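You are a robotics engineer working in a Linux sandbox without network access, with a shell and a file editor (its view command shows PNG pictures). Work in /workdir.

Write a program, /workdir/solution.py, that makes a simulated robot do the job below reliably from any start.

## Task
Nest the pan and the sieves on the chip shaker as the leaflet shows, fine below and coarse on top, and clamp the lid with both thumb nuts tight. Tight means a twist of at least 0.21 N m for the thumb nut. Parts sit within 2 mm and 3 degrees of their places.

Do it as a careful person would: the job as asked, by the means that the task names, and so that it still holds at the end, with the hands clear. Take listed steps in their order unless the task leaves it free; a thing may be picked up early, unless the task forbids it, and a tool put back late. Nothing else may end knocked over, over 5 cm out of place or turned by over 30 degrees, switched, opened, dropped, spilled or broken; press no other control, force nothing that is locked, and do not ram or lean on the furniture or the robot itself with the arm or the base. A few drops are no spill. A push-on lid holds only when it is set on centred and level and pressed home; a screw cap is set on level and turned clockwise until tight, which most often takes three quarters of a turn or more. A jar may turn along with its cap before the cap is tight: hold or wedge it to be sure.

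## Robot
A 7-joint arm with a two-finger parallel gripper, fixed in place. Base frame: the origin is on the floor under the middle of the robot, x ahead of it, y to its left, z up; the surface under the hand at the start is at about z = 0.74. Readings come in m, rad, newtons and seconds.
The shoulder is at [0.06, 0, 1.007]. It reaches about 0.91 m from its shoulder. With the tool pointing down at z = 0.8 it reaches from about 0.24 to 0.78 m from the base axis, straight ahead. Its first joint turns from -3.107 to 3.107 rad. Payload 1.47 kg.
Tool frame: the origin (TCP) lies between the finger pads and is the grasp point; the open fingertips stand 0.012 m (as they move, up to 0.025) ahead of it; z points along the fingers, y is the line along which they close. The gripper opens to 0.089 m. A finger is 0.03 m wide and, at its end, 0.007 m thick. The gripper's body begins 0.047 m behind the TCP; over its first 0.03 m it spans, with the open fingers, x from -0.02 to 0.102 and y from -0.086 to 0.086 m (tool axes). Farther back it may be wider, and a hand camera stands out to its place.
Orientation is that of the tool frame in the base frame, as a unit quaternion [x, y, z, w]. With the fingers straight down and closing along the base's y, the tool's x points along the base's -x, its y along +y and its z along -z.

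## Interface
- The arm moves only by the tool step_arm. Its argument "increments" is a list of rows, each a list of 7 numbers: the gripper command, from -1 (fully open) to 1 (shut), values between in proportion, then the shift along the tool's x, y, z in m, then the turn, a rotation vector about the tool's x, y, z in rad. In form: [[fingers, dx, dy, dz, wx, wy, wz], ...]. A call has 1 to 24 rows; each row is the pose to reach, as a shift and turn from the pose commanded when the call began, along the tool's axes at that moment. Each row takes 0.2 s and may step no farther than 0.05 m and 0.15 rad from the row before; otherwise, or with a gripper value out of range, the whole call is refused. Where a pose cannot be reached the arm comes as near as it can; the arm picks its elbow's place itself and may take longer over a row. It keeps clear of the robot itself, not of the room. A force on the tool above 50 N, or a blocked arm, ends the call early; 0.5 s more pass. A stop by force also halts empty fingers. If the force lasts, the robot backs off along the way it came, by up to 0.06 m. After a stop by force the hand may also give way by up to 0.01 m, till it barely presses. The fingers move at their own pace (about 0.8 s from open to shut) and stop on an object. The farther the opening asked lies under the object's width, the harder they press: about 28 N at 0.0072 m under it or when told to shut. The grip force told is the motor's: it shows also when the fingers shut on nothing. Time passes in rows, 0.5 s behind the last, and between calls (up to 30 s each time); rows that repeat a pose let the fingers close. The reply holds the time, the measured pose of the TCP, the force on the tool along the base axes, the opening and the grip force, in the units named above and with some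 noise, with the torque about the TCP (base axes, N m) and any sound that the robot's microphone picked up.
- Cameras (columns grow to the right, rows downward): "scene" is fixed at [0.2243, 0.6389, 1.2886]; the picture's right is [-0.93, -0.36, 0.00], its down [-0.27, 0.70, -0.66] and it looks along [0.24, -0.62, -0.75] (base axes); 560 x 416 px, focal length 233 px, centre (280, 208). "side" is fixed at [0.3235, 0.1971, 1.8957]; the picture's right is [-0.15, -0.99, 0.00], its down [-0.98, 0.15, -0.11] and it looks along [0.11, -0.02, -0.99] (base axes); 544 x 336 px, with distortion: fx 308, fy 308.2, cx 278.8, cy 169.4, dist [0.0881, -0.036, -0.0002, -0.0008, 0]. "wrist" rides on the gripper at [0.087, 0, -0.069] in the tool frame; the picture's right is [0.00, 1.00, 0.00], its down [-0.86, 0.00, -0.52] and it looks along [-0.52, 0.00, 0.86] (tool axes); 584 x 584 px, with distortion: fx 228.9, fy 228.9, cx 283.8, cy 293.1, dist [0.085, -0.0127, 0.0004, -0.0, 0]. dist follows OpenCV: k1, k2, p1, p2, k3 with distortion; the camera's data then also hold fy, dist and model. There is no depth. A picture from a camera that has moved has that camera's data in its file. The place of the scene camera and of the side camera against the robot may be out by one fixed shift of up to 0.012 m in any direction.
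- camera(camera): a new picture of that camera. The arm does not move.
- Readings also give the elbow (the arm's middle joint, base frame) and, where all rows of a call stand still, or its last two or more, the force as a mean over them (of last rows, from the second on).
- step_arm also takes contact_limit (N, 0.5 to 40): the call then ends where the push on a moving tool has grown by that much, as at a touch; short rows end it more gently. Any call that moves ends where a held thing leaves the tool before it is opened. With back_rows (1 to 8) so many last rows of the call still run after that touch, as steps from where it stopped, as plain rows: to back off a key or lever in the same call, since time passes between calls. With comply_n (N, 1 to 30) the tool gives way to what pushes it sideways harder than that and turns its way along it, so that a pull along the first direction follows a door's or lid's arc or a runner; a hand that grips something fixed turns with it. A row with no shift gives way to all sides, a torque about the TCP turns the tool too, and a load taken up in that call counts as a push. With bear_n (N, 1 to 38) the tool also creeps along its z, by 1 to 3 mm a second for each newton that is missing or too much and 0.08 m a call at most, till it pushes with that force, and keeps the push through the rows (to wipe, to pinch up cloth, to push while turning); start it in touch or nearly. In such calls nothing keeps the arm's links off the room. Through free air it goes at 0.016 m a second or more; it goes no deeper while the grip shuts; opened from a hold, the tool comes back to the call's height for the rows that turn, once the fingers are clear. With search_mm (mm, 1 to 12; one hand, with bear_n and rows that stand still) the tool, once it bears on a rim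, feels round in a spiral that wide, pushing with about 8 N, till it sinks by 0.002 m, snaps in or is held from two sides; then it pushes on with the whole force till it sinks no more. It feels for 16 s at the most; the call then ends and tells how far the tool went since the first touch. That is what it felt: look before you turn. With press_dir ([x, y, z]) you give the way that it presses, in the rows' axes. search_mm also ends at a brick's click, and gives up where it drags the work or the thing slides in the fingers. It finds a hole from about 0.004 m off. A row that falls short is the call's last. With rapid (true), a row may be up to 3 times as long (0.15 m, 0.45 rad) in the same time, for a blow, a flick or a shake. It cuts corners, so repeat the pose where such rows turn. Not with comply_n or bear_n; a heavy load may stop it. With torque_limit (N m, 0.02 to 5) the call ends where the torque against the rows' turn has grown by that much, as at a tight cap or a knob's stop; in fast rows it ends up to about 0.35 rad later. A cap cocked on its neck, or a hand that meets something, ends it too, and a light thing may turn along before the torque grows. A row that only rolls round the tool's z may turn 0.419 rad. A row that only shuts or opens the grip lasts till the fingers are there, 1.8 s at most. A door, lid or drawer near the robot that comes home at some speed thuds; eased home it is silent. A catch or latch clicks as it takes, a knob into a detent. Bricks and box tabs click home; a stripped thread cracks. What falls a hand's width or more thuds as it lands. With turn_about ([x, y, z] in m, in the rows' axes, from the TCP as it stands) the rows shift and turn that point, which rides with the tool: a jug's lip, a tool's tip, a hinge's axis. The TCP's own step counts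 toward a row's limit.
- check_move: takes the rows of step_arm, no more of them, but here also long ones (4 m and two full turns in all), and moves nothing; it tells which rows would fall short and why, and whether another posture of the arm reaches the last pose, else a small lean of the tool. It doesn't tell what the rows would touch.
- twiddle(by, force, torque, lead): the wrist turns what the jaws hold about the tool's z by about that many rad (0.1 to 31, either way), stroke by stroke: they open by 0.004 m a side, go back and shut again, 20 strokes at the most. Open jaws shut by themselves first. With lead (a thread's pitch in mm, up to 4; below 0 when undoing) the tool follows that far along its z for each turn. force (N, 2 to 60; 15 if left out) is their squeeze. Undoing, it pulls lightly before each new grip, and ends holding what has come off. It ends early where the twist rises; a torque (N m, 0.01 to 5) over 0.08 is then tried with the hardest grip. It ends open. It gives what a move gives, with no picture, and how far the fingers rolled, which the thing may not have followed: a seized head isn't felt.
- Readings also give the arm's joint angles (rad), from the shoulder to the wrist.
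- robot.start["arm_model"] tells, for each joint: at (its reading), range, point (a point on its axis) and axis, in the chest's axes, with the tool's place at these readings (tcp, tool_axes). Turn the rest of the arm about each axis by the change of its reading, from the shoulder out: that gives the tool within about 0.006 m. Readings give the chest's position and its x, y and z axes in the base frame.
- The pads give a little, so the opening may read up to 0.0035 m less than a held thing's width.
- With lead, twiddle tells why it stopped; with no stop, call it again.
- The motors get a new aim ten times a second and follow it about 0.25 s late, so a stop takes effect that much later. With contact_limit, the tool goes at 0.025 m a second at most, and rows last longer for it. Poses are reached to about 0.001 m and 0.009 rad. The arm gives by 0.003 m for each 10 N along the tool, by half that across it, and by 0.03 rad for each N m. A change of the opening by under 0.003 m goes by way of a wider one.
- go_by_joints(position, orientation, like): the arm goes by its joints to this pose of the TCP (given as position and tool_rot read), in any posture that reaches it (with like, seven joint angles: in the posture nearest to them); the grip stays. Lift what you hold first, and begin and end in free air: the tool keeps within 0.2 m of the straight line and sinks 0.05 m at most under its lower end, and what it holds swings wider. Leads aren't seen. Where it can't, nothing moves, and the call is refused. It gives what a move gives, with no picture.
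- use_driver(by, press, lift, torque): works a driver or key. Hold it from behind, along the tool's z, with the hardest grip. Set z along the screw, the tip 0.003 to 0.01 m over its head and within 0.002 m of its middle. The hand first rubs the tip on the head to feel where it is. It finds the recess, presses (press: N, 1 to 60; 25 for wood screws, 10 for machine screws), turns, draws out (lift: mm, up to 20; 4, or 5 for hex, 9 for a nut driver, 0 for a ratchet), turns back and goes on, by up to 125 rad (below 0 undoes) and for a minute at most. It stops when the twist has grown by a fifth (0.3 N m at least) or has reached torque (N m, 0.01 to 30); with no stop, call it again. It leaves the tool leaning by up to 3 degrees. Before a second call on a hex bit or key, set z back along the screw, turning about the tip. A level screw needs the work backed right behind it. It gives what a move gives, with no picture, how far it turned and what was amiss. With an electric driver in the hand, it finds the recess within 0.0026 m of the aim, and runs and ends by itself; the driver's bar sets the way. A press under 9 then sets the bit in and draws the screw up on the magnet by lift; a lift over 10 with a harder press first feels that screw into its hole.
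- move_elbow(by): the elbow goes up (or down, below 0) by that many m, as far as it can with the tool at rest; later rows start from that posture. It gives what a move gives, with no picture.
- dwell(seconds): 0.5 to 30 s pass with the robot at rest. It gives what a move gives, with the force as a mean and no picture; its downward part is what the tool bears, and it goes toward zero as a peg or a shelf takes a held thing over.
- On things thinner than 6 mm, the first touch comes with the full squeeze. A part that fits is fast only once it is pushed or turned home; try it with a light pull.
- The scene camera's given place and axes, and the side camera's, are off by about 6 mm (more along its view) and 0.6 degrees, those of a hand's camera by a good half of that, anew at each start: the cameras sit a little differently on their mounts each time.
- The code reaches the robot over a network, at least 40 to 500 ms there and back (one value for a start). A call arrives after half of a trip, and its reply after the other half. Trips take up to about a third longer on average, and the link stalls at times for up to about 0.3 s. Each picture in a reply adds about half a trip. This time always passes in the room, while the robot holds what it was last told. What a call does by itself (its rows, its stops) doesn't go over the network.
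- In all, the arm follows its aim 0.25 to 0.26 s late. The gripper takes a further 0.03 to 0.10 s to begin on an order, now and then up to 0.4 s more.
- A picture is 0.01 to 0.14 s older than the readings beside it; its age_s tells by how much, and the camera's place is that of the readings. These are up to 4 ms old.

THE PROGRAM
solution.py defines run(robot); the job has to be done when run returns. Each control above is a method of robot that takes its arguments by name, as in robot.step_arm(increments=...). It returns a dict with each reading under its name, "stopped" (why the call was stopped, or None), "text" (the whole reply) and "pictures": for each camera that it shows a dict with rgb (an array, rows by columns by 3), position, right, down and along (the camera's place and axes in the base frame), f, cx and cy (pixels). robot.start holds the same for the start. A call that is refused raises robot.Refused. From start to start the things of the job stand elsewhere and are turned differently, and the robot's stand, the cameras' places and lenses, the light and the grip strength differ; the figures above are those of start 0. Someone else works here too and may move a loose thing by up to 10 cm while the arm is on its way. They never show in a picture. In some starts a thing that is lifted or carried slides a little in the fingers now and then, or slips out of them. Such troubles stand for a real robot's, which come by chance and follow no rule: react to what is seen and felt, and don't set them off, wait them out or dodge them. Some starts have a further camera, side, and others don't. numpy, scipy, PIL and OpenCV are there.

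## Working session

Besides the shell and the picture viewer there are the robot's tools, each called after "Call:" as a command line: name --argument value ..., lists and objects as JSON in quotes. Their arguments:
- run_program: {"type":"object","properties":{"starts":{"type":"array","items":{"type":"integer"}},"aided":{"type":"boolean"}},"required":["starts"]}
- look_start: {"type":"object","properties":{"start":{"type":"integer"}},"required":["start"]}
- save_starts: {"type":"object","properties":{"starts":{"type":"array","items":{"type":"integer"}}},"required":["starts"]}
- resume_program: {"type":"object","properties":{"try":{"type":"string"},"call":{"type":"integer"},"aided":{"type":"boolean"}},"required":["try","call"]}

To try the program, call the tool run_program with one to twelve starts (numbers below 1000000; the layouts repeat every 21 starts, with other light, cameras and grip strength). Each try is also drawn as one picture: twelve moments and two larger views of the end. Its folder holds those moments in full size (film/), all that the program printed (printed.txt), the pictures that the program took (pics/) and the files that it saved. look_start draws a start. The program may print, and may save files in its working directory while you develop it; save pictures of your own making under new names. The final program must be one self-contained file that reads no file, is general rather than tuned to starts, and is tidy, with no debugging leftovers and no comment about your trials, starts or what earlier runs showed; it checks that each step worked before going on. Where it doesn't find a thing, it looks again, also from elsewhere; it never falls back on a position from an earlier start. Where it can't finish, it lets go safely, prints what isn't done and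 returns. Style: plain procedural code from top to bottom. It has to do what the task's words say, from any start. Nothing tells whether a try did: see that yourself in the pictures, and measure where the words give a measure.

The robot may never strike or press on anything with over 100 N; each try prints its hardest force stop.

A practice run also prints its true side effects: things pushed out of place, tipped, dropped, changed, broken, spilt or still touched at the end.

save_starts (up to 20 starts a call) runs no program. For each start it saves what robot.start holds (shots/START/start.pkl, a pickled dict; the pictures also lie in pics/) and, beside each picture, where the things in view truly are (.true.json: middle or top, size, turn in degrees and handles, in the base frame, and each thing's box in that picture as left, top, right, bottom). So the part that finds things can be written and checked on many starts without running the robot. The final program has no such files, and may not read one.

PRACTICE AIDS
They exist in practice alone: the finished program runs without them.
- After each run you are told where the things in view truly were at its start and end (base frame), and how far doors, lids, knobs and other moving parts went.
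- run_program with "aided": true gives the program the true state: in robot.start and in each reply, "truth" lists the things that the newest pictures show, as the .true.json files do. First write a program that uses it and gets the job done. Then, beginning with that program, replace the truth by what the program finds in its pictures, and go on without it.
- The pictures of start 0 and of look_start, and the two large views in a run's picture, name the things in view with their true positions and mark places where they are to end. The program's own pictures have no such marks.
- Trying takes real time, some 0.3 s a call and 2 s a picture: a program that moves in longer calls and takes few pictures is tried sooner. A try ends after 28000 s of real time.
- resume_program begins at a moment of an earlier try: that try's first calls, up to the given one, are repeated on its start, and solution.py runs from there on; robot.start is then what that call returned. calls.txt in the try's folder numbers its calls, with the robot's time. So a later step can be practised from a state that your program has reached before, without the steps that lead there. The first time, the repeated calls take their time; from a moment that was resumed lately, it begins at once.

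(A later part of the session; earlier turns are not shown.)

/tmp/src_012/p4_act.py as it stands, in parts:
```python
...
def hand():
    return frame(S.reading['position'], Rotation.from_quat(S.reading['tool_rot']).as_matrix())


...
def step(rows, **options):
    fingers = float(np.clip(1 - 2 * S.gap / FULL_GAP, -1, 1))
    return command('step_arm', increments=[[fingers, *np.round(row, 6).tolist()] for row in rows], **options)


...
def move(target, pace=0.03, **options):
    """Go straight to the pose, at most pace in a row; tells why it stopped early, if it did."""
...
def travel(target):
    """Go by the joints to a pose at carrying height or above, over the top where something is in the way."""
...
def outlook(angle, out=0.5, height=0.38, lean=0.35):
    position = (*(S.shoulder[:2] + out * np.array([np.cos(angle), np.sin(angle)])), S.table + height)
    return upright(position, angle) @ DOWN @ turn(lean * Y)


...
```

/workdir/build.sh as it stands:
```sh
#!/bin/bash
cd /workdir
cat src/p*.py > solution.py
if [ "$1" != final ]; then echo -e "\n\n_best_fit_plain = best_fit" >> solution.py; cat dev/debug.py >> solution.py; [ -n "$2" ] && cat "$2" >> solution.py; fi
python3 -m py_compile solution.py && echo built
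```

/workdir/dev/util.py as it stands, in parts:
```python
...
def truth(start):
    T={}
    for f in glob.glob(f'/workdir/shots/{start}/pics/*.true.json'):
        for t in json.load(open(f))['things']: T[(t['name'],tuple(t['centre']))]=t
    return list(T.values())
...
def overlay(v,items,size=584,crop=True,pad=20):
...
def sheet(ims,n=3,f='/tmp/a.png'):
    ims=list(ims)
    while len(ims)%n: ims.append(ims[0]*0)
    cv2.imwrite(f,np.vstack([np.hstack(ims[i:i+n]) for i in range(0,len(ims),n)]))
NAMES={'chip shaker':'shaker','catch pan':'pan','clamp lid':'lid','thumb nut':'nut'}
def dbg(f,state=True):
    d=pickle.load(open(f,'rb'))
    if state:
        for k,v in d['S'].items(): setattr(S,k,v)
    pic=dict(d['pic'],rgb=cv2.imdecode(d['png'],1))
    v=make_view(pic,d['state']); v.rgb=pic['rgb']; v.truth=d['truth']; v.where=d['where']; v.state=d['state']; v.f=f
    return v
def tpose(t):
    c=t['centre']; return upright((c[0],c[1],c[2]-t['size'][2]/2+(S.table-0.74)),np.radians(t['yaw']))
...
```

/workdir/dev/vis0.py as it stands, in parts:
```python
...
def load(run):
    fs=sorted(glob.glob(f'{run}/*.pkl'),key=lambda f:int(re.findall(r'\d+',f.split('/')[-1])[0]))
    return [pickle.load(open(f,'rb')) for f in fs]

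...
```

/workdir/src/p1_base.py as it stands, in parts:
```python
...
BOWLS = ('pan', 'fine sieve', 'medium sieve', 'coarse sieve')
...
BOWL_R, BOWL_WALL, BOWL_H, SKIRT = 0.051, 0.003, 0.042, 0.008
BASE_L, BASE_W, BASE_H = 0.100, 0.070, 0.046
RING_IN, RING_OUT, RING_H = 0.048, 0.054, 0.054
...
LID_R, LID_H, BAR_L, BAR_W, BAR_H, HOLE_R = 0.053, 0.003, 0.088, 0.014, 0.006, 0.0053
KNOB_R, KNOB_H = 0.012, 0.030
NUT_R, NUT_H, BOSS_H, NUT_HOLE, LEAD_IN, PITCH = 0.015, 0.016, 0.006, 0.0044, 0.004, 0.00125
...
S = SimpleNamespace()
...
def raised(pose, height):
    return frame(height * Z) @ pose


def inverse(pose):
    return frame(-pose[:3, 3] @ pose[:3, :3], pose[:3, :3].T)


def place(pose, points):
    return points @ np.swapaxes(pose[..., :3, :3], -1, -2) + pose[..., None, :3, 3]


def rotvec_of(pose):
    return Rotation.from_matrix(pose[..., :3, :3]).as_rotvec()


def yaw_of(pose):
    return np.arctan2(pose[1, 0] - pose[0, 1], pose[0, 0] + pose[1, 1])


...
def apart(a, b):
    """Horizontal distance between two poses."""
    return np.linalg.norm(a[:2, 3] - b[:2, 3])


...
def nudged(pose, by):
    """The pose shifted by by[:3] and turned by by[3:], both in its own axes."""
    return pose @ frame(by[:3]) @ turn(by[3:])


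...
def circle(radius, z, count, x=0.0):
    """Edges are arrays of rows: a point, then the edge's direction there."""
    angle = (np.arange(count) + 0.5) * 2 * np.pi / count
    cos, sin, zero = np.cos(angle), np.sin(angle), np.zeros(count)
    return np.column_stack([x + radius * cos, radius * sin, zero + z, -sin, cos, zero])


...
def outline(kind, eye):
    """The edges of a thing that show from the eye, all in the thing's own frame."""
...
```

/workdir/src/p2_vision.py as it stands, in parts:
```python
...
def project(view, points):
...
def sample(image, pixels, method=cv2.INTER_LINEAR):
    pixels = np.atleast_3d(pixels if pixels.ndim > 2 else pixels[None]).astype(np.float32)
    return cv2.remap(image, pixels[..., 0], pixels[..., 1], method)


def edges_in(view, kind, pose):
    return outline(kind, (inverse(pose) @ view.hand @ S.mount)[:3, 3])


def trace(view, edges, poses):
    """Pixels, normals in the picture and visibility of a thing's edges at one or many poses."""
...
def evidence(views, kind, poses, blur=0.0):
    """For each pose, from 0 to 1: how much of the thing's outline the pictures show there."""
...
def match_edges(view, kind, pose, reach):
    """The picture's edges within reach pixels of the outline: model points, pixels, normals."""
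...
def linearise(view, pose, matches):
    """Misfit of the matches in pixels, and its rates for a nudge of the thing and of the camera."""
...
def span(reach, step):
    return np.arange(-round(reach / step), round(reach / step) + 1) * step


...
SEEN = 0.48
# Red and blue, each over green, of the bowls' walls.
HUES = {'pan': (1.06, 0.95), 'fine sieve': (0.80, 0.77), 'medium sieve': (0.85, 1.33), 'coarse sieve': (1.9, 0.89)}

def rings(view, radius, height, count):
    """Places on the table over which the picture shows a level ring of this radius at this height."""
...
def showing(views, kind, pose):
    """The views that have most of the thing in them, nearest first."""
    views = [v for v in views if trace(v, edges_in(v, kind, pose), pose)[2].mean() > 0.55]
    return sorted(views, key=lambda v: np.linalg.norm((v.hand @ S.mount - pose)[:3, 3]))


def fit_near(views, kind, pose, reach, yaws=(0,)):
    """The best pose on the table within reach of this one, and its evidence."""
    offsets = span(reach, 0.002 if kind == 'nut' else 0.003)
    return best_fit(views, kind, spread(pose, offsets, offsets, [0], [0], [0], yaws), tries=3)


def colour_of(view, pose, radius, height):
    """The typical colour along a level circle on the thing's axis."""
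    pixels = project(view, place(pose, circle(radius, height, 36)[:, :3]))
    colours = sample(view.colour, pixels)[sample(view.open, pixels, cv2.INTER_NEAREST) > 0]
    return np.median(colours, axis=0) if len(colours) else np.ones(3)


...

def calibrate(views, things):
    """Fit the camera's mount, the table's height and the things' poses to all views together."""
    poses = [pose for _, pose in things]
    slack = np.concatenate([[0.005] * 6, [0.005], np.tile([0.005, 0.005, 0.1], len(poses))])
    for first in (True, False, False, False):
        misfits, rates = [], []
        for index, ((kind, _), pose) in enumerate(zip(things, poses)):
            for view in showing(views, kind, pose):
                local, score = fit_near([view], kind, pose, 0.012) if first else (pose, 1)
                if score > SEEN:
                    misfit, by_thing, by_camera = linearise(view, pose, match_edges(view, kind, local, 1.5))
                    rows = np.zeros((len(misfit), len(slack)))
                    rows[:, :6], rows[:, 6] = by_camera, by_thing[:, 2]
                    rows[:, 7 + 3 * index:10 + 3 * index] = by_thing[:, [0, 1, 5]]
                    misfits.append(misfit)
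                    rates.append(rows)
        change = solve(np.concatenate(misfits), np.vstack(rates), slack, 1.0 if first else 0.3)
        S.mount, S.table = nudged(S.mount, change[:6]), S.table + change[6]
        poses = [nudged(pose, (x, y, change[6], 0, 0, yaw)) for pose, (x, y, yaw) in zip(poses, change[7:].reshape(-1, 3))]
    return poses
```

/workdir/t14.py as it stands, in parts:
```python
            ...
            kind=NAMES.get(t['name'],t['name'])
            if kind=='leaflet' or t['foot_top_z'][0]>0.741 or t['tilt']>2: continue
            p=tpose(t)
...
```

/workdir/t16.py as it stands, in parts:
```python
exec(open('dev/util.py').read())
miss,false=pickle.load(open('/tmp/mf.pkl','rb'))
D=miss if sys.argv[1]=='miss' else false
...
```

View /tmp/a.png

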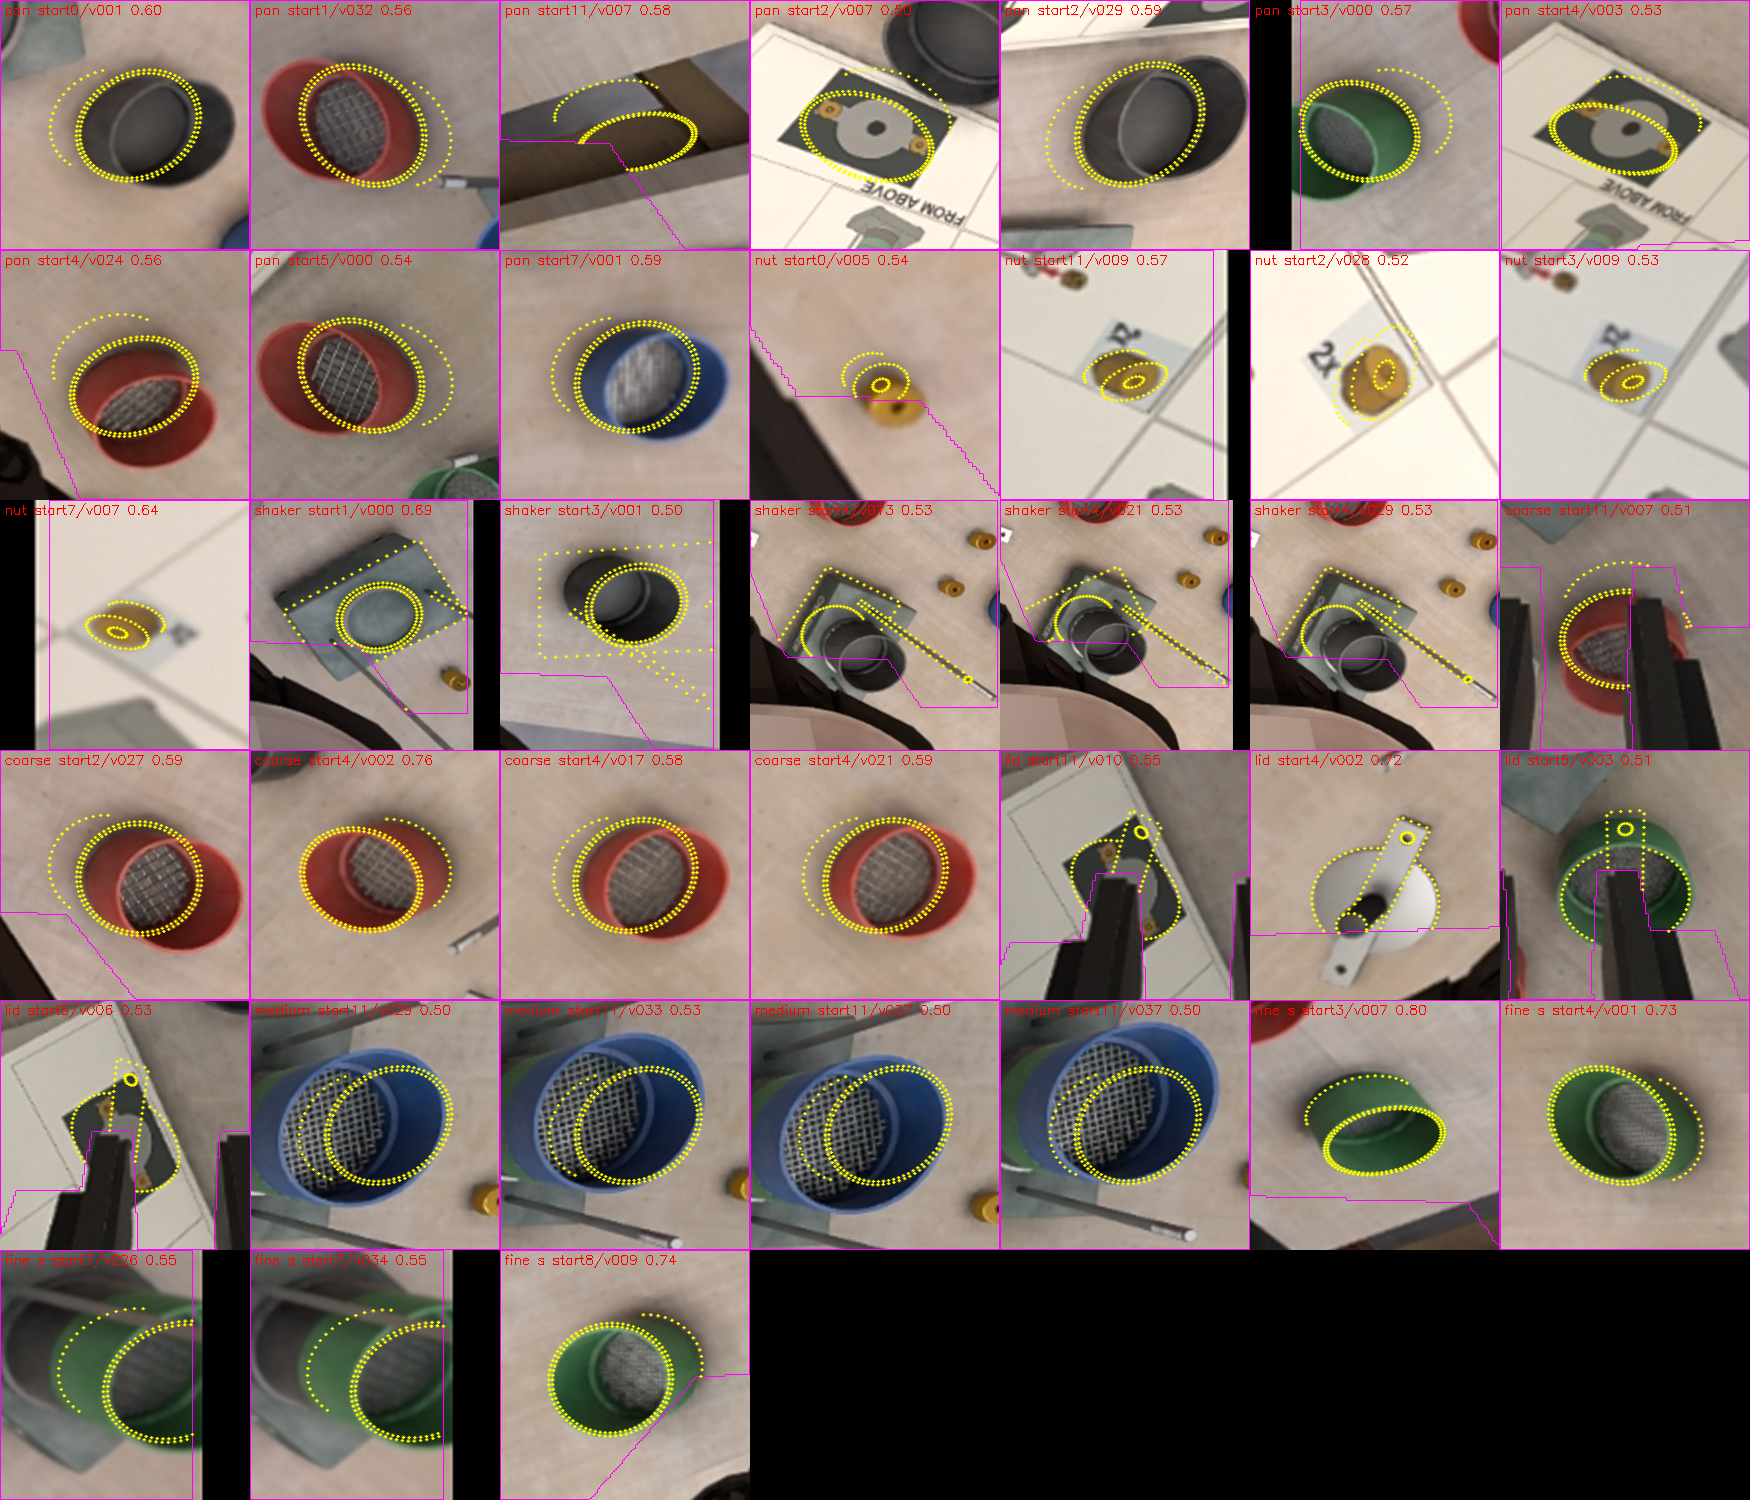

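```bash
cd /workdir; python3 - <<'E'
p='src/p2_vision.py'; s=open(p).read()
a=s.index('def colour_of(view'); b=s.index('def calibrate(')
s=s[:a]+'''def colours_on(view, pose, radius, height):
    """The colours along a level circle on the thing's axis, where it is not hidden by the hand."""
    pixels = project(view, place(pose, circle(radius, height, 36)[:, :3]))
    colours = sample(view.colour, pixels)[sample(view.open, pixels, cv2.INTER_NEAREST) > 0]
    return colours if len(colours) else np.ones((1, 3))


def colour_share(view, kind, pose):
    """How much of the thing, if it is at this pose, has the right colour in the picture."""
    if kind == 'nut':
        red, green, blue = colours_on(view, pose, 0.0095, NUT_H).T
        return np.mean((blue < 0.75 * green) & (red > 0.95 * green) | (green > 240))
    if kind == 'lid':
        knob, plate = np.median(colours_on(view, pose, 0.006, KNOB_H), axis=0), colours_on(view, pose, 0.04, LID_H)
        return np.mean((knob.sum() < 0.85 * plate.sum(1)) & (np.ptp(np.log(plate), axis=1) < 0.25))
    if kind == 'shaker':
        red, green, blue = colours_on(view, pose, 0.064, BASE_H).T
        return np.mean((np.abs(red / green - 0.94) < 0.14) & (np.abs(blue / green - 1) < 0.17))
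    wall = colours_on(view, pose, BOWL_R - BOWL_WALL / 2, BOWL_H - 0.007)
    hues = np.linalg.norm(np.log(wall[:, None, ::2] / wall[:, None, 1:2] / np.array(HUES)), axis=2).argmin(1)
    dark = wall.sum(1) < 0.8 * np.median(view.colour[::8, ::8].sum(2))
    return np.mean((hues == BOWLS.index(kind)) & (dark | (kind != 'pan')))


def find(views, kind):
    """The poses of the things of a kind that stand on the table in these views, surest first."""
    ring = {'nut': (NUT_R, NUT_H), 'lid': (LID_R, LID_H),
            'shaker': (BOWL_R, max(S.stack, RING_H))}.get(kind, (BOWL_R - BOWL_WALL / 2, BOWL_H))
    yaws = span(np.pi / 2, 0.05) if kind in ('lid', 'shaker') else [0]
    found = []
    for view in views:
        if ring not in view.rings:
            view.rings[ring] = rings(view, *ring, 12)
        for spot in view.rings[ring]:
            clear = kind == 'shaker' or S.shaker is None or apart(spot, S.shaker) > 0.075
            if clear and colour_share(view, kind, spot) > 0.5 and showing([view], kind, spot):
                pose, score = fit_near([view], kind, spot, 0.003, yaws)
                if score > SEEN and colour_share(view, kind, pose) > 0.5:
                    found.append((score, pose))
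    poses = []
    for _, pose in sorted(found, key=lambda item: -item[0]):
        if all(apart(pose, other) > (0.025 if kind == 'nut' else 0.09) for other in poses):
            poses.append(pose)
    return poses


'''+s[b:]
s=s.replace("HUES = {'pan': (1.06, 0.95), 'fine sieve': (0.80, 0.77), 'medium sieve': (0.85, 1.33), 'coarse sieve': (1.9, 0.89)}","HUES = ((1.06, 0.95), (0.80, 0.77), (0.85, 1.33), (1.9, 0.89))")
open(p,'w').write(s)
E
cat > t15.py <<'E'
exec(open('dev/util.py').read())
from collections import defaultdict
from multiprocessing import Pool
cv2.setNumThreads(1)
runs=sorted(glob.glob(sys.argv[1])); stride=int(sys.argv[2])
def work(r):
    out=[]
    fs=sorted(glob.glob(r+'/v*.pkl'))
    last=pickle.load(open(fs[-1],'rb'))['S']
    for f in fs[:40:stride]:
        v=dbg(f)
        if S.held or v.hand[2,3]<0.98 or not v.truth: continue
        if len(sys.argv)>3: S.mount=last['mount']; S.table=last['table']
        sh=S.shaker=last['shaker']
        for kind in ('shaker',*dict.fromkeys(S.left)):
            tr=[tpose(t) for t in v.truth if NAMES.get(t['name'],t['name'])==kind and t['foot_top_z'][0]<0.742 and t['tilt']<3]
            got=find([v],kind)
            for p in tr:
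                if showing([v],kind,p) and all(apart(p,q)>0.018 for q in got): out.append((kind,'miss',f,p,[round(np.linalg.norm((v.hand@S.mount-p)[:3,3]),2)]))
            for i,q in enumerate(got):
                m=match_edges(v,kind,q,1.5); mis=linearise(v,q,m)[0]; ns=trace(v,edges_in(v,kind,q),q)[2].sum()
                out.append((kind,'false' if all(apart(p,q)>0.018 for p in tr) else 'true',f,q,[evidence([v],kind,q[None])[0],colour_share(v,kind,q),(np.abs(mis)<0.6).sum()/ns]))
    return out
R=sum(Pool(2).map(work,runs,1),[])
pickle.dump(R,open('/tmp/R.pkl','wb'))
miss=defaultdict(list); false=defaultdict(list)
for k in ('shaker',*BOWLS,'lid','nut'):
    print(k)
    for c in ('true','false','miss'):
        a=np.array([r[4] for r in R if r[0]==k and r[1]==c])
        if len(a): print('  ',c,len(a),*[np.percentile(x,[0,2,10,50,90,100]).round(2) for x in a.T])
for r in R:
    if r[1]!='true': (miss if r[1]=='miss' else false)[r[0]].append((r[2],r[3],r[4][0]))
pickle.dump((dict(miss),dict(false)),open('/tmp/mf.pkl','wb'))
E
export OMP_NUM_THREADS=1 OPENBLAS_NUM_THREADS=1; time python3 t15.py 'runs/012_*' 1
```

```text
shaker
   true 161 [0.53 0.57 0.6  0.69 0.77 0.83] [0.58 0.64 0.86 1.   1.   1.  ] [0.4  0.48 0.55 0.76 0.87 0.93]
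   false 4 [0.49 0.49 0.49 0.5  0.51 0.51] [0.65 0.65 0.66 0.72 0.78 0.79] [0.28 0.29 0.3  0.36 0.42 0.45]
   miss 3 [0.43 0.43 0.44 0.48 0.55 0.57]
pan
   true 81 [0.61 0.63 0.7  0.76 0.8  0.83] [0.81 0.89 1.   1.   1.   1.  ] [0.35 0.39 0.48 0.71 0.86 0.98]
   false 57 [0.48 0.48 0.49 0.53 0.6  0.63] [0.53 0.53 0.54 0.7  0.9  1.  ] [0.17 0.22 0.26 0.34 0.43 0.52]
   miss 2 [0.38 0.38 0.38 0.4  0.42 0.43]
fine sieve
   true 98 [0.62 0.67 0.71 0.75 0.8  0.82] [0.67 0.78 0.91 1.   1.   1.  ] [0.34 0.39 0.5  0.67 0.85 1.  ]
   miss 4 [0.49 0.49 0.49 0.51 0.77 0.87]
medium sieve
   true 87 [0.7  0.71 0.72 0.75 0.78 0.85] [0.67 0.87 0.97 1.   1.   1.  ] [0.35 0.37 0.47 0.72 0.87 0.96]
   miss 2 [0.57 0.57 0.58 0.62 0.66 0.67]
coarse sieve
   true 132 [0.63 0.68 0.72 0.75 0.78 0.8 ] [0.83 0.91 1.   1.   1.   1.  ] [0.39 0.4  0.51 0.7  0.87 0.96]
   miss 5 [0.42 0.43 0.45 0.5  0.64 0.72]
lid
   true 142 [0.63 0.64 0.67 0.73 0.78 0.8 ] [0.69 0.85 0.92 1.   1.   1.  ] [0.35 0.49 0.58 0.72 0.82 0.88]
   false 3 [0.51 0.51 0.51 0.53 0.54 0.55] [0.52 0.53 0.57 0.79 0.79 0.79] [0.33 0.33 0.34 0.37 0.65 0.71]
   miss 8 [0.49 0.49 0.5  0.54 0.61 0.62]
nut
   true 377 [0.5  0.56 0.75 0.8  0.84 0.88] [0.53 1.   1.   1.   1.   1.  ] [0.34 0.58 0.68 0.83 0.94 1.  ]
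   false 68 [0.48 0.49 0.5  0.6  0.69 0.8 ] [0.58 0.63 0.71 1.   1.   1.  ] [0.25 0.31 0.4  0.51 0.63 0.72]
   miss 11 [0.43 0.44 0.46 0.68 0.78 0.8 ]
real	4m7.280s
user	7m15.009s
sys	0m42.331s
```

```bash
cd /workdir; cat > dev/ex7.py <<'E'

def do_job():
    move(raised(hand(), max(0, S.table + 0.36 - hand()[2, 3])))
    travel(outlook(0.3, 0.55, 0.25, 0))
    def show(tag):
        h=hand(); d=inverse(h0)@h
        print(tag, (d[:3,3]*1000).round(1), (rotvec_of(d)*1000).round(0), ((np.array(S.reading['joint angles'])-j0)*1000).round(0))
    h0=hand(); j0=np.array(S.reading['joint angles'])
    for axis,size in ((0,0.0004),(1,0.0004),(5,0.003)):
        tot=0
        for sg in [1]*8+[-1]*12+[1]*4:
            r=np.zeros(6); r[axis]=sg*size; tot+=sg*size
            step([r,r]); show(f'a{axis} {tot*1000:5.1f}')
    rng=np.random.default_rng(0)
    for k in range(8):
        r=np.zeros(6); r[:3]=rng.normal(size=3)*0.01; r[3:]=rng.normal(size=3)*0.04
        step([r,r*0,r*0]); show('back')
    for k in range(3):
        step([r*0,r*0]); show('rest')
E
./build.sh dbg dev/ex7.py
```

```text
built
```

Call:
run_program --starts '[5]' --aided true

```text
start 5: the program ran to its end; ended at 110 s after 87 calls; force stops 0; side effects: none; picture: runs/013_start5/film.png
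truly, at the start (base frame, m): chip shaker middle [0.509, -0.169, 0.844], turned -166.0 degrees; catch pan middle [0.746, -0.393, 0.761], turned 178.0 degrees; fine sieve middle [0.584, 0.0, 0.761], turned -2.0 degrees; medium sieve middle [0.69, -0.59, 0.761], turned -137.0 degrees; coarse sieve middle [0.751, -0.003, 0.761], turned -158.0 degrees; clamp lid middle [0.384, 0.049, 0.755], turned 93.0 degrees; thumb nut middle [0.37, -0.309, 0.748], turned -35.0 degrees; thumb nut middle [0.32, -0.405, 0.748], turned -169.0 degrees
truly, at the end (base frame, m): chip shaker middle [0.509, -0.169, 0.844], turned -166.0 degrees; catch pan middle [0.746, -0.393, 0.761], turned 178.0 degrees; fine sieve middle [0.584, 0.0, 0.761], turned -2.0 degrees; medium sieve middle [0.69, -0.59, 0.761], turned -137.0 degrees; coarse sieve middle [0.751, -0.003, 0.761], turned -158.0 degrees; clamp lid middle [0.384, 0.049, 0.755], turned 93.0 degrees; thumb nut middle [0.37, -0.309, 0.748], turned -35.0 degrees; thumb nut middle [0.32, -0.405, 0.748], turned -169.0 degrees
  1.  2.]
a1   0.0 [ 0.6 -0.  -0.9] [-0.  2.  2.] [-1.  2.  0. -5.  0.  1.  2.]
a5   3.0 [-0.2  0.4  0.3] [-0.  2.  2.] [-1. -1.  0.  2.  0. -2.  2.]
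a5   6.0 [ 0.3  0.3 -0. ] [-0.  2. 10.] [ 0.  0.  0.  0.  0.  0. 11.]
a5   9.0 [ 0.4  0.2 -0. ] [-0.  2. 10.] [ 0.  0.  0.  0.  0.  0. 11.]
a5  12.0 [ 0.4  0.2 -0. ] [-0.  2. 10.] [ 0.  0.  0.  0.  0.  0. 11.]
a5  15.0 [ 0.4  0.2 -0. ] [-0.  2. 18.] [ 0.  0. -1.  0.  0.  0. 19.]
a5  18.0 [ 0.4  0.2 -0. ] [-0.  2. 18.] [ 0.  0. -1.  0.  0.  0. 19.]
a5  21.0 [ 1.  -0.3 -0. ] [-0.  2. 18.] [ 0.  4.  0. -5.  0.  0. 19.]
a5  24.0 [ 0.9 -0.2 -0. ] [-0.  2. 28.] [ 2.  4. -1. -3.  1.  0. 28.]
a5  21.0 [0.2 0.2 0.1] [-0.  2. 28.] [ 0.  0. -1.  0.  1.  0. 28.]
a5  18.0 [ 0.2  0.1 -0. ] [-0.  2. 18.] [ 0.  0.  0.  0.  0.  0. 19.]
a5  15.0 [ 0.2  0.1 -0. ] [-0.  2. 18.] [ 0.  0.  0.  0.  0.  0. 19.]
a5  12.0 [ 0.2  0.1 -0. ] [-0.  2. 18.] [ 0.  0.  0.  0.  0.  0. 19.]
a5   9.0 [ 0.2  0.1 -0. ] [-0.  2. 10.] [-1.  0.  0.  0.  0.  0. 11.]
a5   6.0 [-0.   0.1 -1.2] [-0.  2. 10.] [-1. -1.  0. -2.  0.  1. 11.]
a5   3.0 [-0.   0.1 -1.1] [-0.  2. 10.] [-1. -1.  0. -2.  0.  1. 11.]
a5   0.0 [-0.   0.1 -1.1] [-0.  2. -0.] [-1. -1.  2. -2.  0.  1.  2.]
a5  -3.0 [-0.   0.1 -1. ] [-0.  2. -0.] [-1. -1.  2. -2.  0.  1.  2.]
a5  -6.0 [-0.   0.1 -1. ] [-0.  2. -0.] [-1. -1.  2. -2.  0.  1.  2.]
a5  -9.0 [ 1.4 -0.3 -0.2] [-0.  2. -8.] [-1.  4.  2. -5.  0.  0. -5.]
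a5 -12.0 [ 1.3 -0.3 -0.1] [-0.  2. -8.] [-1.  4.  2. -3.  0.  0. -5.]
a5  -9.0 [0.  0.2 0.1] [-0.  2. -8.] [-3.  0.  2.  0.  0.  0. -7.]
a5  -6.0 [0.2 0.2 0.1] [-0.  2. -8.] [-1.  0.  2.  0.  0.  0. -7.]
a5  -3.0 [ 0.2  0.3 -1.2] [-0.  2.  2.] [-1. -1.  2. -2.  0.  1.  2.]
a5  -0.0 [ 0.2  0.3 -1.1] [-0.  2.  2.] [-1. -1.  2. -2.  0.  1.  2.]
back [ 0.9 -0.2 -0.3] [ 0. -2.  2.] [-1.  4.  2. -7.  0.  5.  4.]
back [0.3 1.  0.1] [-9.  3.  2.] [ 0.  0.  2.  0. -9. -2.  7.]
back [ 0.9 -0.6  0.2] [-4.  1. -0.] [-1.  2.  4. -2. -4.  0.  5.]
back [ 0.9 -0.8 -1.5] [-2. 10.  2.] [-3. -5.  4.  4.  0. -7.  5.]
back [ 0.6 -0.8 -0. ] [-8.  3.  8.] [ 0. -1.  4.  2. -7. -2. 16.]
back [ 0.4 -0.2 -0.9] [-2.  2.  4.] [-3.  0.  6. -2. -4.  1.  9.]
back [ 0.2 -0.1 -1. ] [-5.  3.  2.] [-3. -3.  6.  2. -6. -2.  7.]
back [ 1.   0.1 -1.4] [-3.  4.  4.] [-5.  0.  7. -5. -4.  1.  7.]
rest [ 1.1  0.1 -1.1] [-3.  4.  4.] [-5.  2.  7. -5. -4.  1.  7.]
rest [ 1.1  0.1 -1.2] [-3.  4.  4.] [-5.  2.  7. -5. -4.  1.  7.]
rest [ 1.1  0.1 -1.2] [-3.  4.  4.] [-5.  2.  7. -5. -4.  1.  7.]
end t 109.9 views 0 cpu 1
```

```bash
cd /workdir; head -48 runs/013_start5/printed.txt
```

```text
a0   0.4 [ 0.8 -0.1 -1. ] [-0.  2.  2.] [ 0.  2.  0. -5.  0.  1.  2.]
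a0   0.8 [ 0.8 -0.1 -1. ] [-0.  2.  2.] [ 0.  2.  0. -5.  0.  3.  2.]
a0   1.2 [ 0.8  0.  -1. ] [-0.  2.  2.] [ 0.  2.  0. -5.  0.  3.  2.]
a0   1.6 [ 0.8 -0.1 -1. ] [-0.  2.  2.] [ 0.  2.  0. -5.  0.  3.  2.]
a0   2.0 [ 2.   0.3 -1.1] [-0.  2.  2.] [ -1.   7.   0. -12.   0.   5.   2.]
a0   2.4 [ 1.9  0.3 -1. ] [-0.  2.  2.] [ -1.   6.   0. -12.   0.   3.   2.]
a0   2.8 [ 3.2 -0.2 -0.9] [-0.  2.  2.] [  0.   9.   0. -16.   0.   5.   2.]
a0   3.2 [ 3.2 -0.1 -0.9] [-0.  2.  2.] [  0.   9.   0. -16.   0.   5.   2.]
a0   2.8 [ 3.2 -0.1 -0.9] [-0.  2.  2.] [  0.   9.   0. -16.   0.   5.   2.]
a0   2.4 [ 3.2 -0.1 -0.9] [-0.  2.  2.] [  0.   9.   0. -16.   0.   5.   2.]
a0   2.0 [ 2.2  0.6 -1. ] [-0.  2.  2.] [ -1.   6.   0. -12.   0.   5.   2.]
a0   1.6 [ 1.3  0.9 -0.9] [-0.  2.  2.] [-1.  4.  0. -7.  0.  3.  0.]
a0   1.2 [ 1.4  0.9 -0.9] [-0.  2.  2.] [-1.  4.  0. -7.  0.  3.  0.]
a0   0.8 [ 0.9 -0.1 -0.9] [-0.  2.  2.] [ 0.  2.  0. -5.  0.  3.  2.]
a0   0.4 [ 0.9 -0.  -0.9] [-0.  2.  2.] [ 0.  2.  0. -5.  0.  3.  2.]
a0   0.0 [-0.2  0.4 -0.7] [-0.  2.  2.] [-1. -1.  0.  0.  0.  1.  2.]
a0  -0.4 [-0.2  0.3 -0.7] [-0.  2.  2.] [-1. -1.  0. -2.  0.  1.  2.]
a0  -0.8 [-0.2  0.3 -0.7] [-0.  2.  2.] [-1. -1.  0. -2.  0.  1.  2.]
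a0  -1.2 [-1.2  0.8 -0.8] [-0.  2.  2.] [-1. -5.  0.  4.  0.  0.  0.]
a0  -1.6 [-1.5 -0.4 -0.8] [-0.  2.  2.] [ 0. -7.  0.  5.  0.  0.  2.]
a0  -1.2 [-1.4 -0.2 -0.8] [-0.  2.  2.] [ 0. -7.  0.  5.  0.  0.  2.]
a0  -0.8 [-1.1  1.  -0.8] [-0.  2.  2.] [-1. -5.  0.  4.  0.  0.  0.]
a0  -0.4 [-0.   0.4 -0.8] [-0.  2.  2.] [-1. -1.  0.  0.  0.  1.  2.]
a0   0.0 [-0.   0.4 -0.7] [-0.  2.  2.] [-1. -1.  0.  0.  0.  1.  2.]
a1   0.4 [ 0.4  1.4 -0.7] [-0.  2.  2.] [-3.  0.  0. -2.  0.  1.  0.]
a1   0.8 [ 0.3  1.3 -0.6] [-0.  2.  2.] [-1.  0.  0. -2.  0.  1.  0.]
a1   1.2 [ 0.3  1.3 -0.6] [-0.  2.  2.] [-1.  0.  0. -2.  0.  1.  0.]
a1   1.6 [ 0.9  2.5 -0.9] [-0.  2.  2.] [-3.  2. -1. -5.  0.  1. -1.]
a1   2.0 [ 0.9  2.3 -0.8] [-0.  2.  2.] [-3.  0.  0. -3.  0.  1. -1.]
a1   2.4 [ 1.2  3.2 -0.9] [-0.  2.  2.] [-5.  2. -1. -7.  1.  3. -3.]
a1   2.8 [ 1.1  3.1 -0.8] [-0.  2.  2.] [-5.  2. -1. -7.  0.  3. -3.]
a1   3.2 [ 1.1  3.1 -0.8] [-0.  2.  2.] [-5.  2. -1. -7.  0.  3. -3.]
a1   2.8 [ 1.1  3.1 -0.8] [-0.  2.  2.] [-5.  2. -1. -7.  0.  3. -3.]
a1   2.4 [ 1.1  3.1 -0.9] [-0.  2.  2.] [-5.  2. -1. -7.  0.  3. -3.]
a1   2.0 [ 1.1  3.1 -0.8] [-0.  2.  2.] [-5.  2. -1. -7.  0.  3. -3.]
a1   1.6 [ 0.6  2.  -0.9] [-0.  2.  2.] [-3.  0.  0. -3.  0.  1. -1.]
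a1   1.2 [ 0.1  1.1 -0.7] [-0.  2.  2.] [-1.  0.  0. -2.  0.  1.  0.]
a1   0.8 [ 0.1  1.2 -0.8] [-0.  2.  2.] [-3.  0.  0. -2.  0.  1.  0.]
a1   0.4 [ 0.8 -0.2 -1. ] [-0.  2.  2.] [ 0.  2.  2. -5.  0.  1.  2.]
a1   0.0 [ 0.7  0.  -1. ] [-0.  2.  2.] [-1.  2.  0. -5.  0.  1.  2.]
a1  -0.4 [ 0.7  0.  -1. ] [-0.  2.  2.] [-1.  2.  0. -5.  0.  1.  2.]
a1  -0.8 [ 0.3 -1.1 -0.8] [-0.  2.  2.] [ 0.  0.  2. -2.  0.  1.  4.]
a1  -1.2 [ 0.4 -0.9 -0.8] [-0.  2.  2.] [ 0.  0.  2. -3.  0.  1.  4.]
a1  -1.6 [ 0.4 -0.9 -0.9] [-0.  2.  2.] [ 0.  0.  2. -3.  0.  1.  4.]
a1  -1.2 [ 0.4 -0.9 -0.9] [-0.  2.  2.] [ 0.  0.  2. -3.  0.  1.  4.]
a1  -0.8 [ 0.4 -0.9 -0.9] [-0.  2.  2.] [ 0.  0.  2. -3.  0.  1.  4.]
a1  -0.4 [ 0.6  0.1 -0.9] [-0.  2.  2.] [-1.  2.  0. -5.  0.  1.  2.]
a1   0.0 [ 0.6 -0.  -0.9] [-0.  2.  2.] [-1.  2.  0. -5.  0.  1.  2.]
```

```bash
cd /workdir; cat > /tmp/s.py <<'E'
exec(open('dev/util.py').read())
ims=[]
rng=np.random.default_rng(0)
for r in sorted(glob.glob('runs/012_*')):
  for f in sorted(glob.glob(r+'/v*.pkl')):
    d=pickle.load(open(f,'rb'))
    if 'bring' not in d['where'] or 'stack' not in d['where']: continue
    v=dbg(f)
    e=outline(S.held,Z)[:,:3]
    parts=[e[np.linalg.norm(e[:,:2],axis=1)<0.056], e[np.abs(e[:,1])<0.015]] if S.held=='lid' else [np.vstack([e,e*(1,1,0)])]
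    for pts in parts:
        px=project(v,place(v.hand@S.load,pts*1.04)); cv2.fillConvexPoly(v.open,cv2.convexHull(px.round().astype(np.int32)),0)
    q,sc=fit_near([v],'shaker',S.shaker,0.003)
    vis=trace(v,edges_in(v,'shaker',q),q)[2]
    off=[fit_near([v],'shaker',nudged(S.shaker,[*(0.02*np.array([np.cos(a),np.sin(a)])),0,0,0,0]),0.003)[1] for a in (0,0.8,1.57,2.4)]
    print(f[9:],S.held,round(sc,2),vis.sum(),len(vis),((q-S.shaker)[:2,3]*1000).round(1),round(np.degrees(yaw_of(q)-yaw_of(S.shaker)),1),np.round(off,2))
    ims.append(overlay(v,[('shaker',q)],350,pad=50))
sheet(ims[:20],5)
E
python3 /tmp/s.py
```

```text
start1/v009.pkl pan 0.72 173 270 [-0.1  0.2] -0.0 [0.41 0.41 0.33 0.28]
start1/v015.pkl fine sieve 0.6 112 176 [-0.   0.2] 0.1 [0.35 0.3  0.34 0.3 ]
start1/v024.pkl medium sieve 0.63 111 161 [-0.4 -0.1] 0.0 [0.32 0.22 0.38 0.32]
start11/v013.pkl pan 0.71 170 270 [-0.3  0.2] -0.0 [0.36 0.27 0.34 0.37]
start11/v019.pkl fine sieve 0.59 108 175 [-0.   0.5] 0.1 [0.35 0.24 0.25 0.17]
start11/v025.pkl medium sieve 0.54 108 159 [-0.9  0.6] -0.0 [0.31 0.22 0.25 0.28]
start3/v013.pkl pan 0.66 172 270 [-0.5  0.1] 0.0 [0.35 0.26 0.32 0.39]
start3/v019.pkl fine sieve 0.6 109 176 [-0.4  0.1] -0.1 [0.32 0.23 0.27 0.34]
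start3/v025.pkl medium sieve 0.61 104 159 [-0.5 -0.4] -0.1 [0.32 0.23 0.25 0.39]
start4/v009.pkl pan 0.73 171 270 [-0.4  0.2] 0.1 [0.4  0.29 0.3  0.39]
start5/v009.pkl pan 0.74 168 270 [-0.3  0.2] 0.3 [0.38 0.29 0.33 0.36]
start5/v015.pkl fine sieve 0.6 108 175 [-0.2  0.2] 0.2 [0.34 0.24 0.22 0.18]
start5/v021.pkl medium sieve 0.61 106 160 [-0.1  0.6] -0.3 [0.36 0.23 0.33 0.44]
start5/v027.pkl coarse sieve 0.58 102 132 [0.2 0.2] -0.0 [0.32 0.18 0.27 0.34]
start5/v033.pkl lid 0.72 134 158 [ 0.  -0.6] -0.3 [0.34 0.45 0.49 0.43]
start6/v015.pkl pan 0.69 164 270 [-0.4  0.3] -0.2 [0.36 0.32 0.35 0.28]
start6/v021.pkl fine sieve 0.64 108 175 [-0.4 -0.4] -0.2 [0.35 0.23 0.34 0.33]
start6/v027.pkl medium sieve 0.71 125 164 [-0.2  0.1] 0.7 [0.24 0.3  0.3  0.28]
start6/v033.pkl coarse sieve 0.7 151 162 [ 0.  -0.3] 0.5 [0.27 0.36 0.3  0.31]
start6/v039.pkl lid 0.69 144 159 [-0.  -0.1] -0.0 [0.29 0.36 0.27 0.35]
start7/v013.pkl pan 0.71 167 270 [0.1 0. ] 0.9 [0.37 0.24 0.32 0.42]
start7/v020.pkl fine sieve 0.57 108 175 [-0.2  0.6] 0.3 [0.31 0.14 0.2  0.17]
```

View /tmp/a.png

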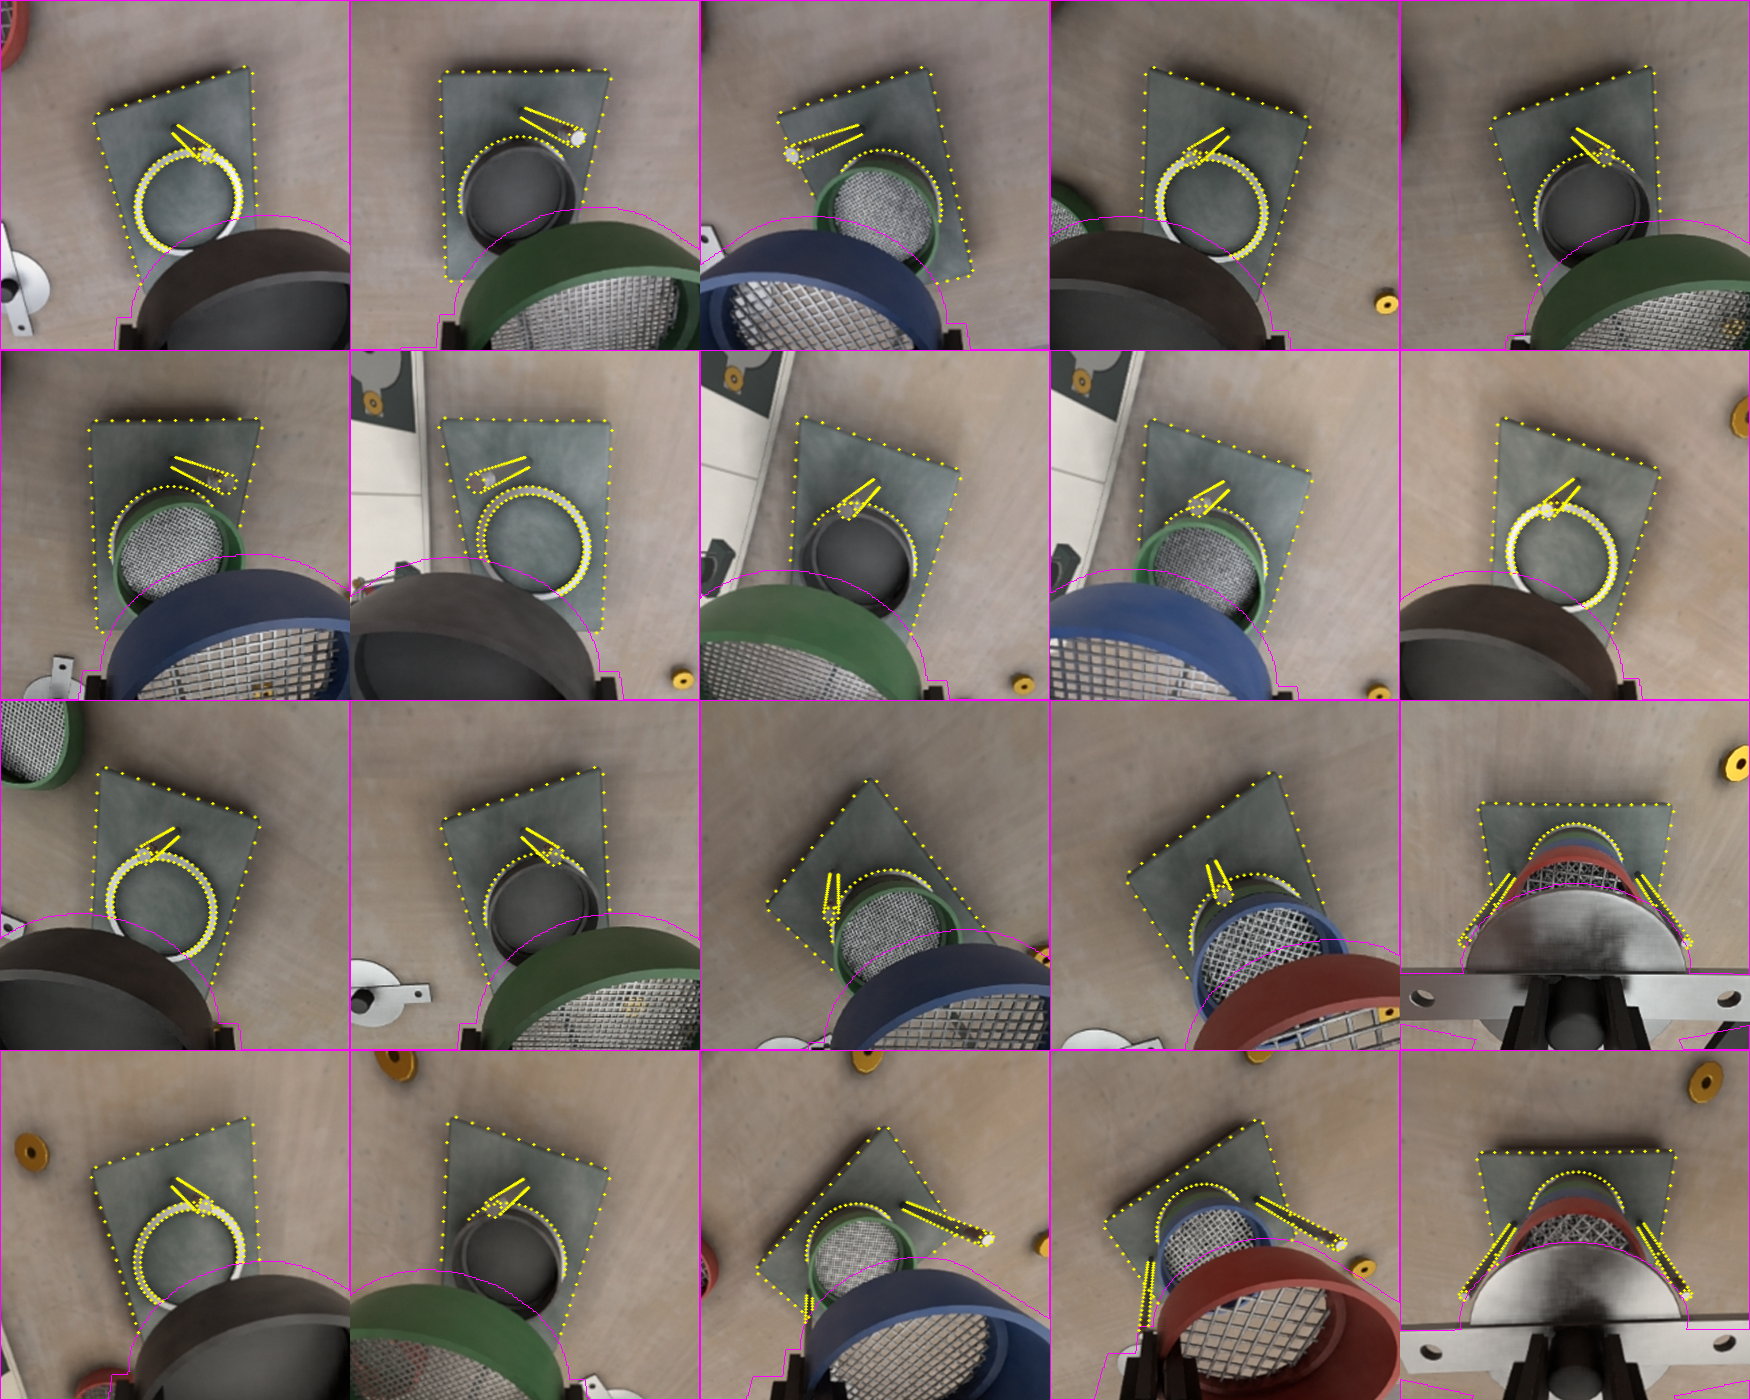

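```bash
cd /workdir; tail -12 runs/012_start10/trace.txt | cut -c1-900; cat > /tmp/s.py <<'E'
exec(open('dev/util.py').read())
fs=sorted(glob.glob('runs/012_start10/v*.pkl'))
v=dbg(fs[-1]); print([(t['name'],t['centre']) for t in truth(10)])
E
python3 /tmp/s.py; cat t11.py
```

```text
  40.2 #15    < calibrate  = [<0.6788 -0.1103 0.7401 y-12.6 t0.0>, <0.6805 -0.1123 0.7401 y-19.1 t0.0>, <0.7006 0.2474 0.7401 y0.1 t0.0>, <0.6625 -0.5001 0.7401 y1.2 t0.0>, <0.7001 0.1006 0.7401 y1.5 t0.0>, <0.4846 0.2692 0.7401 y-61.0 t0.0>, <0.4209 -0.2406 0.7401 y-5.8 t0.0>, <0.5193 -0.3203 0.7401 y-5.4 t0.0>]
  40.2 #15    mount [ 0.0855 -0.0018 -0.0689] table 0.7400859846061701
  40.2 #15   > bring_closer []
  40.2 #15     < turning_grip  = [<-0.0009 0.0000 0.0292 y0.0 t11.5 v>, 0.8192, -1.1808]
  40.2 #15    < choose_grip [nut, <0.4209 -0.2406 0.7401 y-5.8 t0.0>, <0.7490 -0.1260 0.9431 y-12.6 t0.0>] = way(<0.4202 -0.2401 0.7693 y-35.8 t11.5 v> c0.024)
  40.2 #15     < turning_grip  = [<-0.0009 0.0000 0.0292 y0.0 t11.5 v>, 0.8192, -1.1808]
  40.2 #15    < choose_grip [nut, <0.5193 -0.3203 0.7401 y-5.4 t0.0>, <0.7490 -0.1260 0.9431 y-12.6 t0.0>] = way(<0.5186 -0.3198 0.7693 y-35.4 t11.5 v> c0.024)
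  40.2 #15   > fetch [pan, <0.6788 -0.1103 0.7861 y-12.6 t0.0>]
  40.2 #15    > locate [pan, <0.6788 -0.1103 0.7861 y-12.6 t0.0>, None]
  40.2 #15     ! choose_grip Failed('the pan cannot be reached with a grip that is clear of the other things')
  40.2 #15    ! locate Failed('the pan cannot be reached with a grip that is clear of the other things')
  40.2 #15   ! fetch Failed('the pan cannot be reached with a grip that is clear of the other things')
[('chip shaker', [0.678, -0.11, 0.844]), ('catch pan', [0.711, -0.284, 0.761]), ('fine sieve', [0.7, 0.247, 0.761]), ('medium sieve', [0.662, -0.5, 0.761]), ('coarse sieve', [0.7, 0.101, 0.761]), ('clamp lid', [0.484, 0.269, 0.755]), ('thumb nut', [0.519, -0.32, 0.748]), ('thumb nut', [0.42, -0.241, 0.748])]
exec(open('dev/util.py').read())
for s in map(int,sys.argv[1:]):
    st=setup(s); T=truth(s)
    tools,c,a=arm(np.array([st['joint angles']])); e=inverse(tools[0])@hand()
    P=lambda t:upright((*t['centre'][:2],0.74),np.radians(t['yaw']))
    S.loose=[(NAMES.get(t['name'],t['name']),P(t)) for t in T if t['name']!='chip shaker']
    S.shaker=[P(t) for t in T if t['name']=='chip shaker'][0]
    sc=st['pictures']['scene']; aim=sc['position']+sc['along']*(0.74-sc['position'][2])/sc['along'][2]
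    bs=[bearing(p) for k,p in S.loose]
    out=f'{s:2d} fk {np.abs(e[:3,3]).max()*1000:.1f} {np.abs(rotvec_of(e)).max()*1000:.1f} aim {min(bs)-bearing(frame(aim)):.2f} {max(bs)-bearing(frame(aim)):.2f} |'
    t0=time.time()
    for i,kind in enumerate(list(S.left)):
        item=[x for x in S.loose if x[0]==kind][0]
        goal=raised(S.shaker,BASE_H+i*0.034) if i<4 else raised(S.shaker,STACK_H) if i==4 else S.shaker@frame((ROD_X*(1 if i==5 else -1),0,ROD_H-0.004))
        try:
            w=choose_grip(kind,item[1],goal)
            S.loose=[x for x in S.loose if x is not item]
            p=way_to_put(kind,goal,w.grip)
            out+=f' {kind[:4]} L{tilt_of(w.final):.1f}/{tilt_of(w.hover):.1f} c{w.clear*1000:.0f},{p.clear*1000:.0f}'
            if kind=='lid': out+=f' y{np.degrees(np.arctan2(w.grip[1,0],w.grip[0,0])):.0f}'
            if kind=='nut':
                g,hi,lo=turning_grip(goal); out+=f' S{tilt_of(g):.1f},{hi-lo:.1f}'
        except Failed as f: out+=f' {kind} FAIL'
        if i<4: S.stack=BASE_H+i*0.034+BOWL_H
        if i==4: S.lid_on=True
    print(out,f'{time.time()-t0:.1f}s')
```

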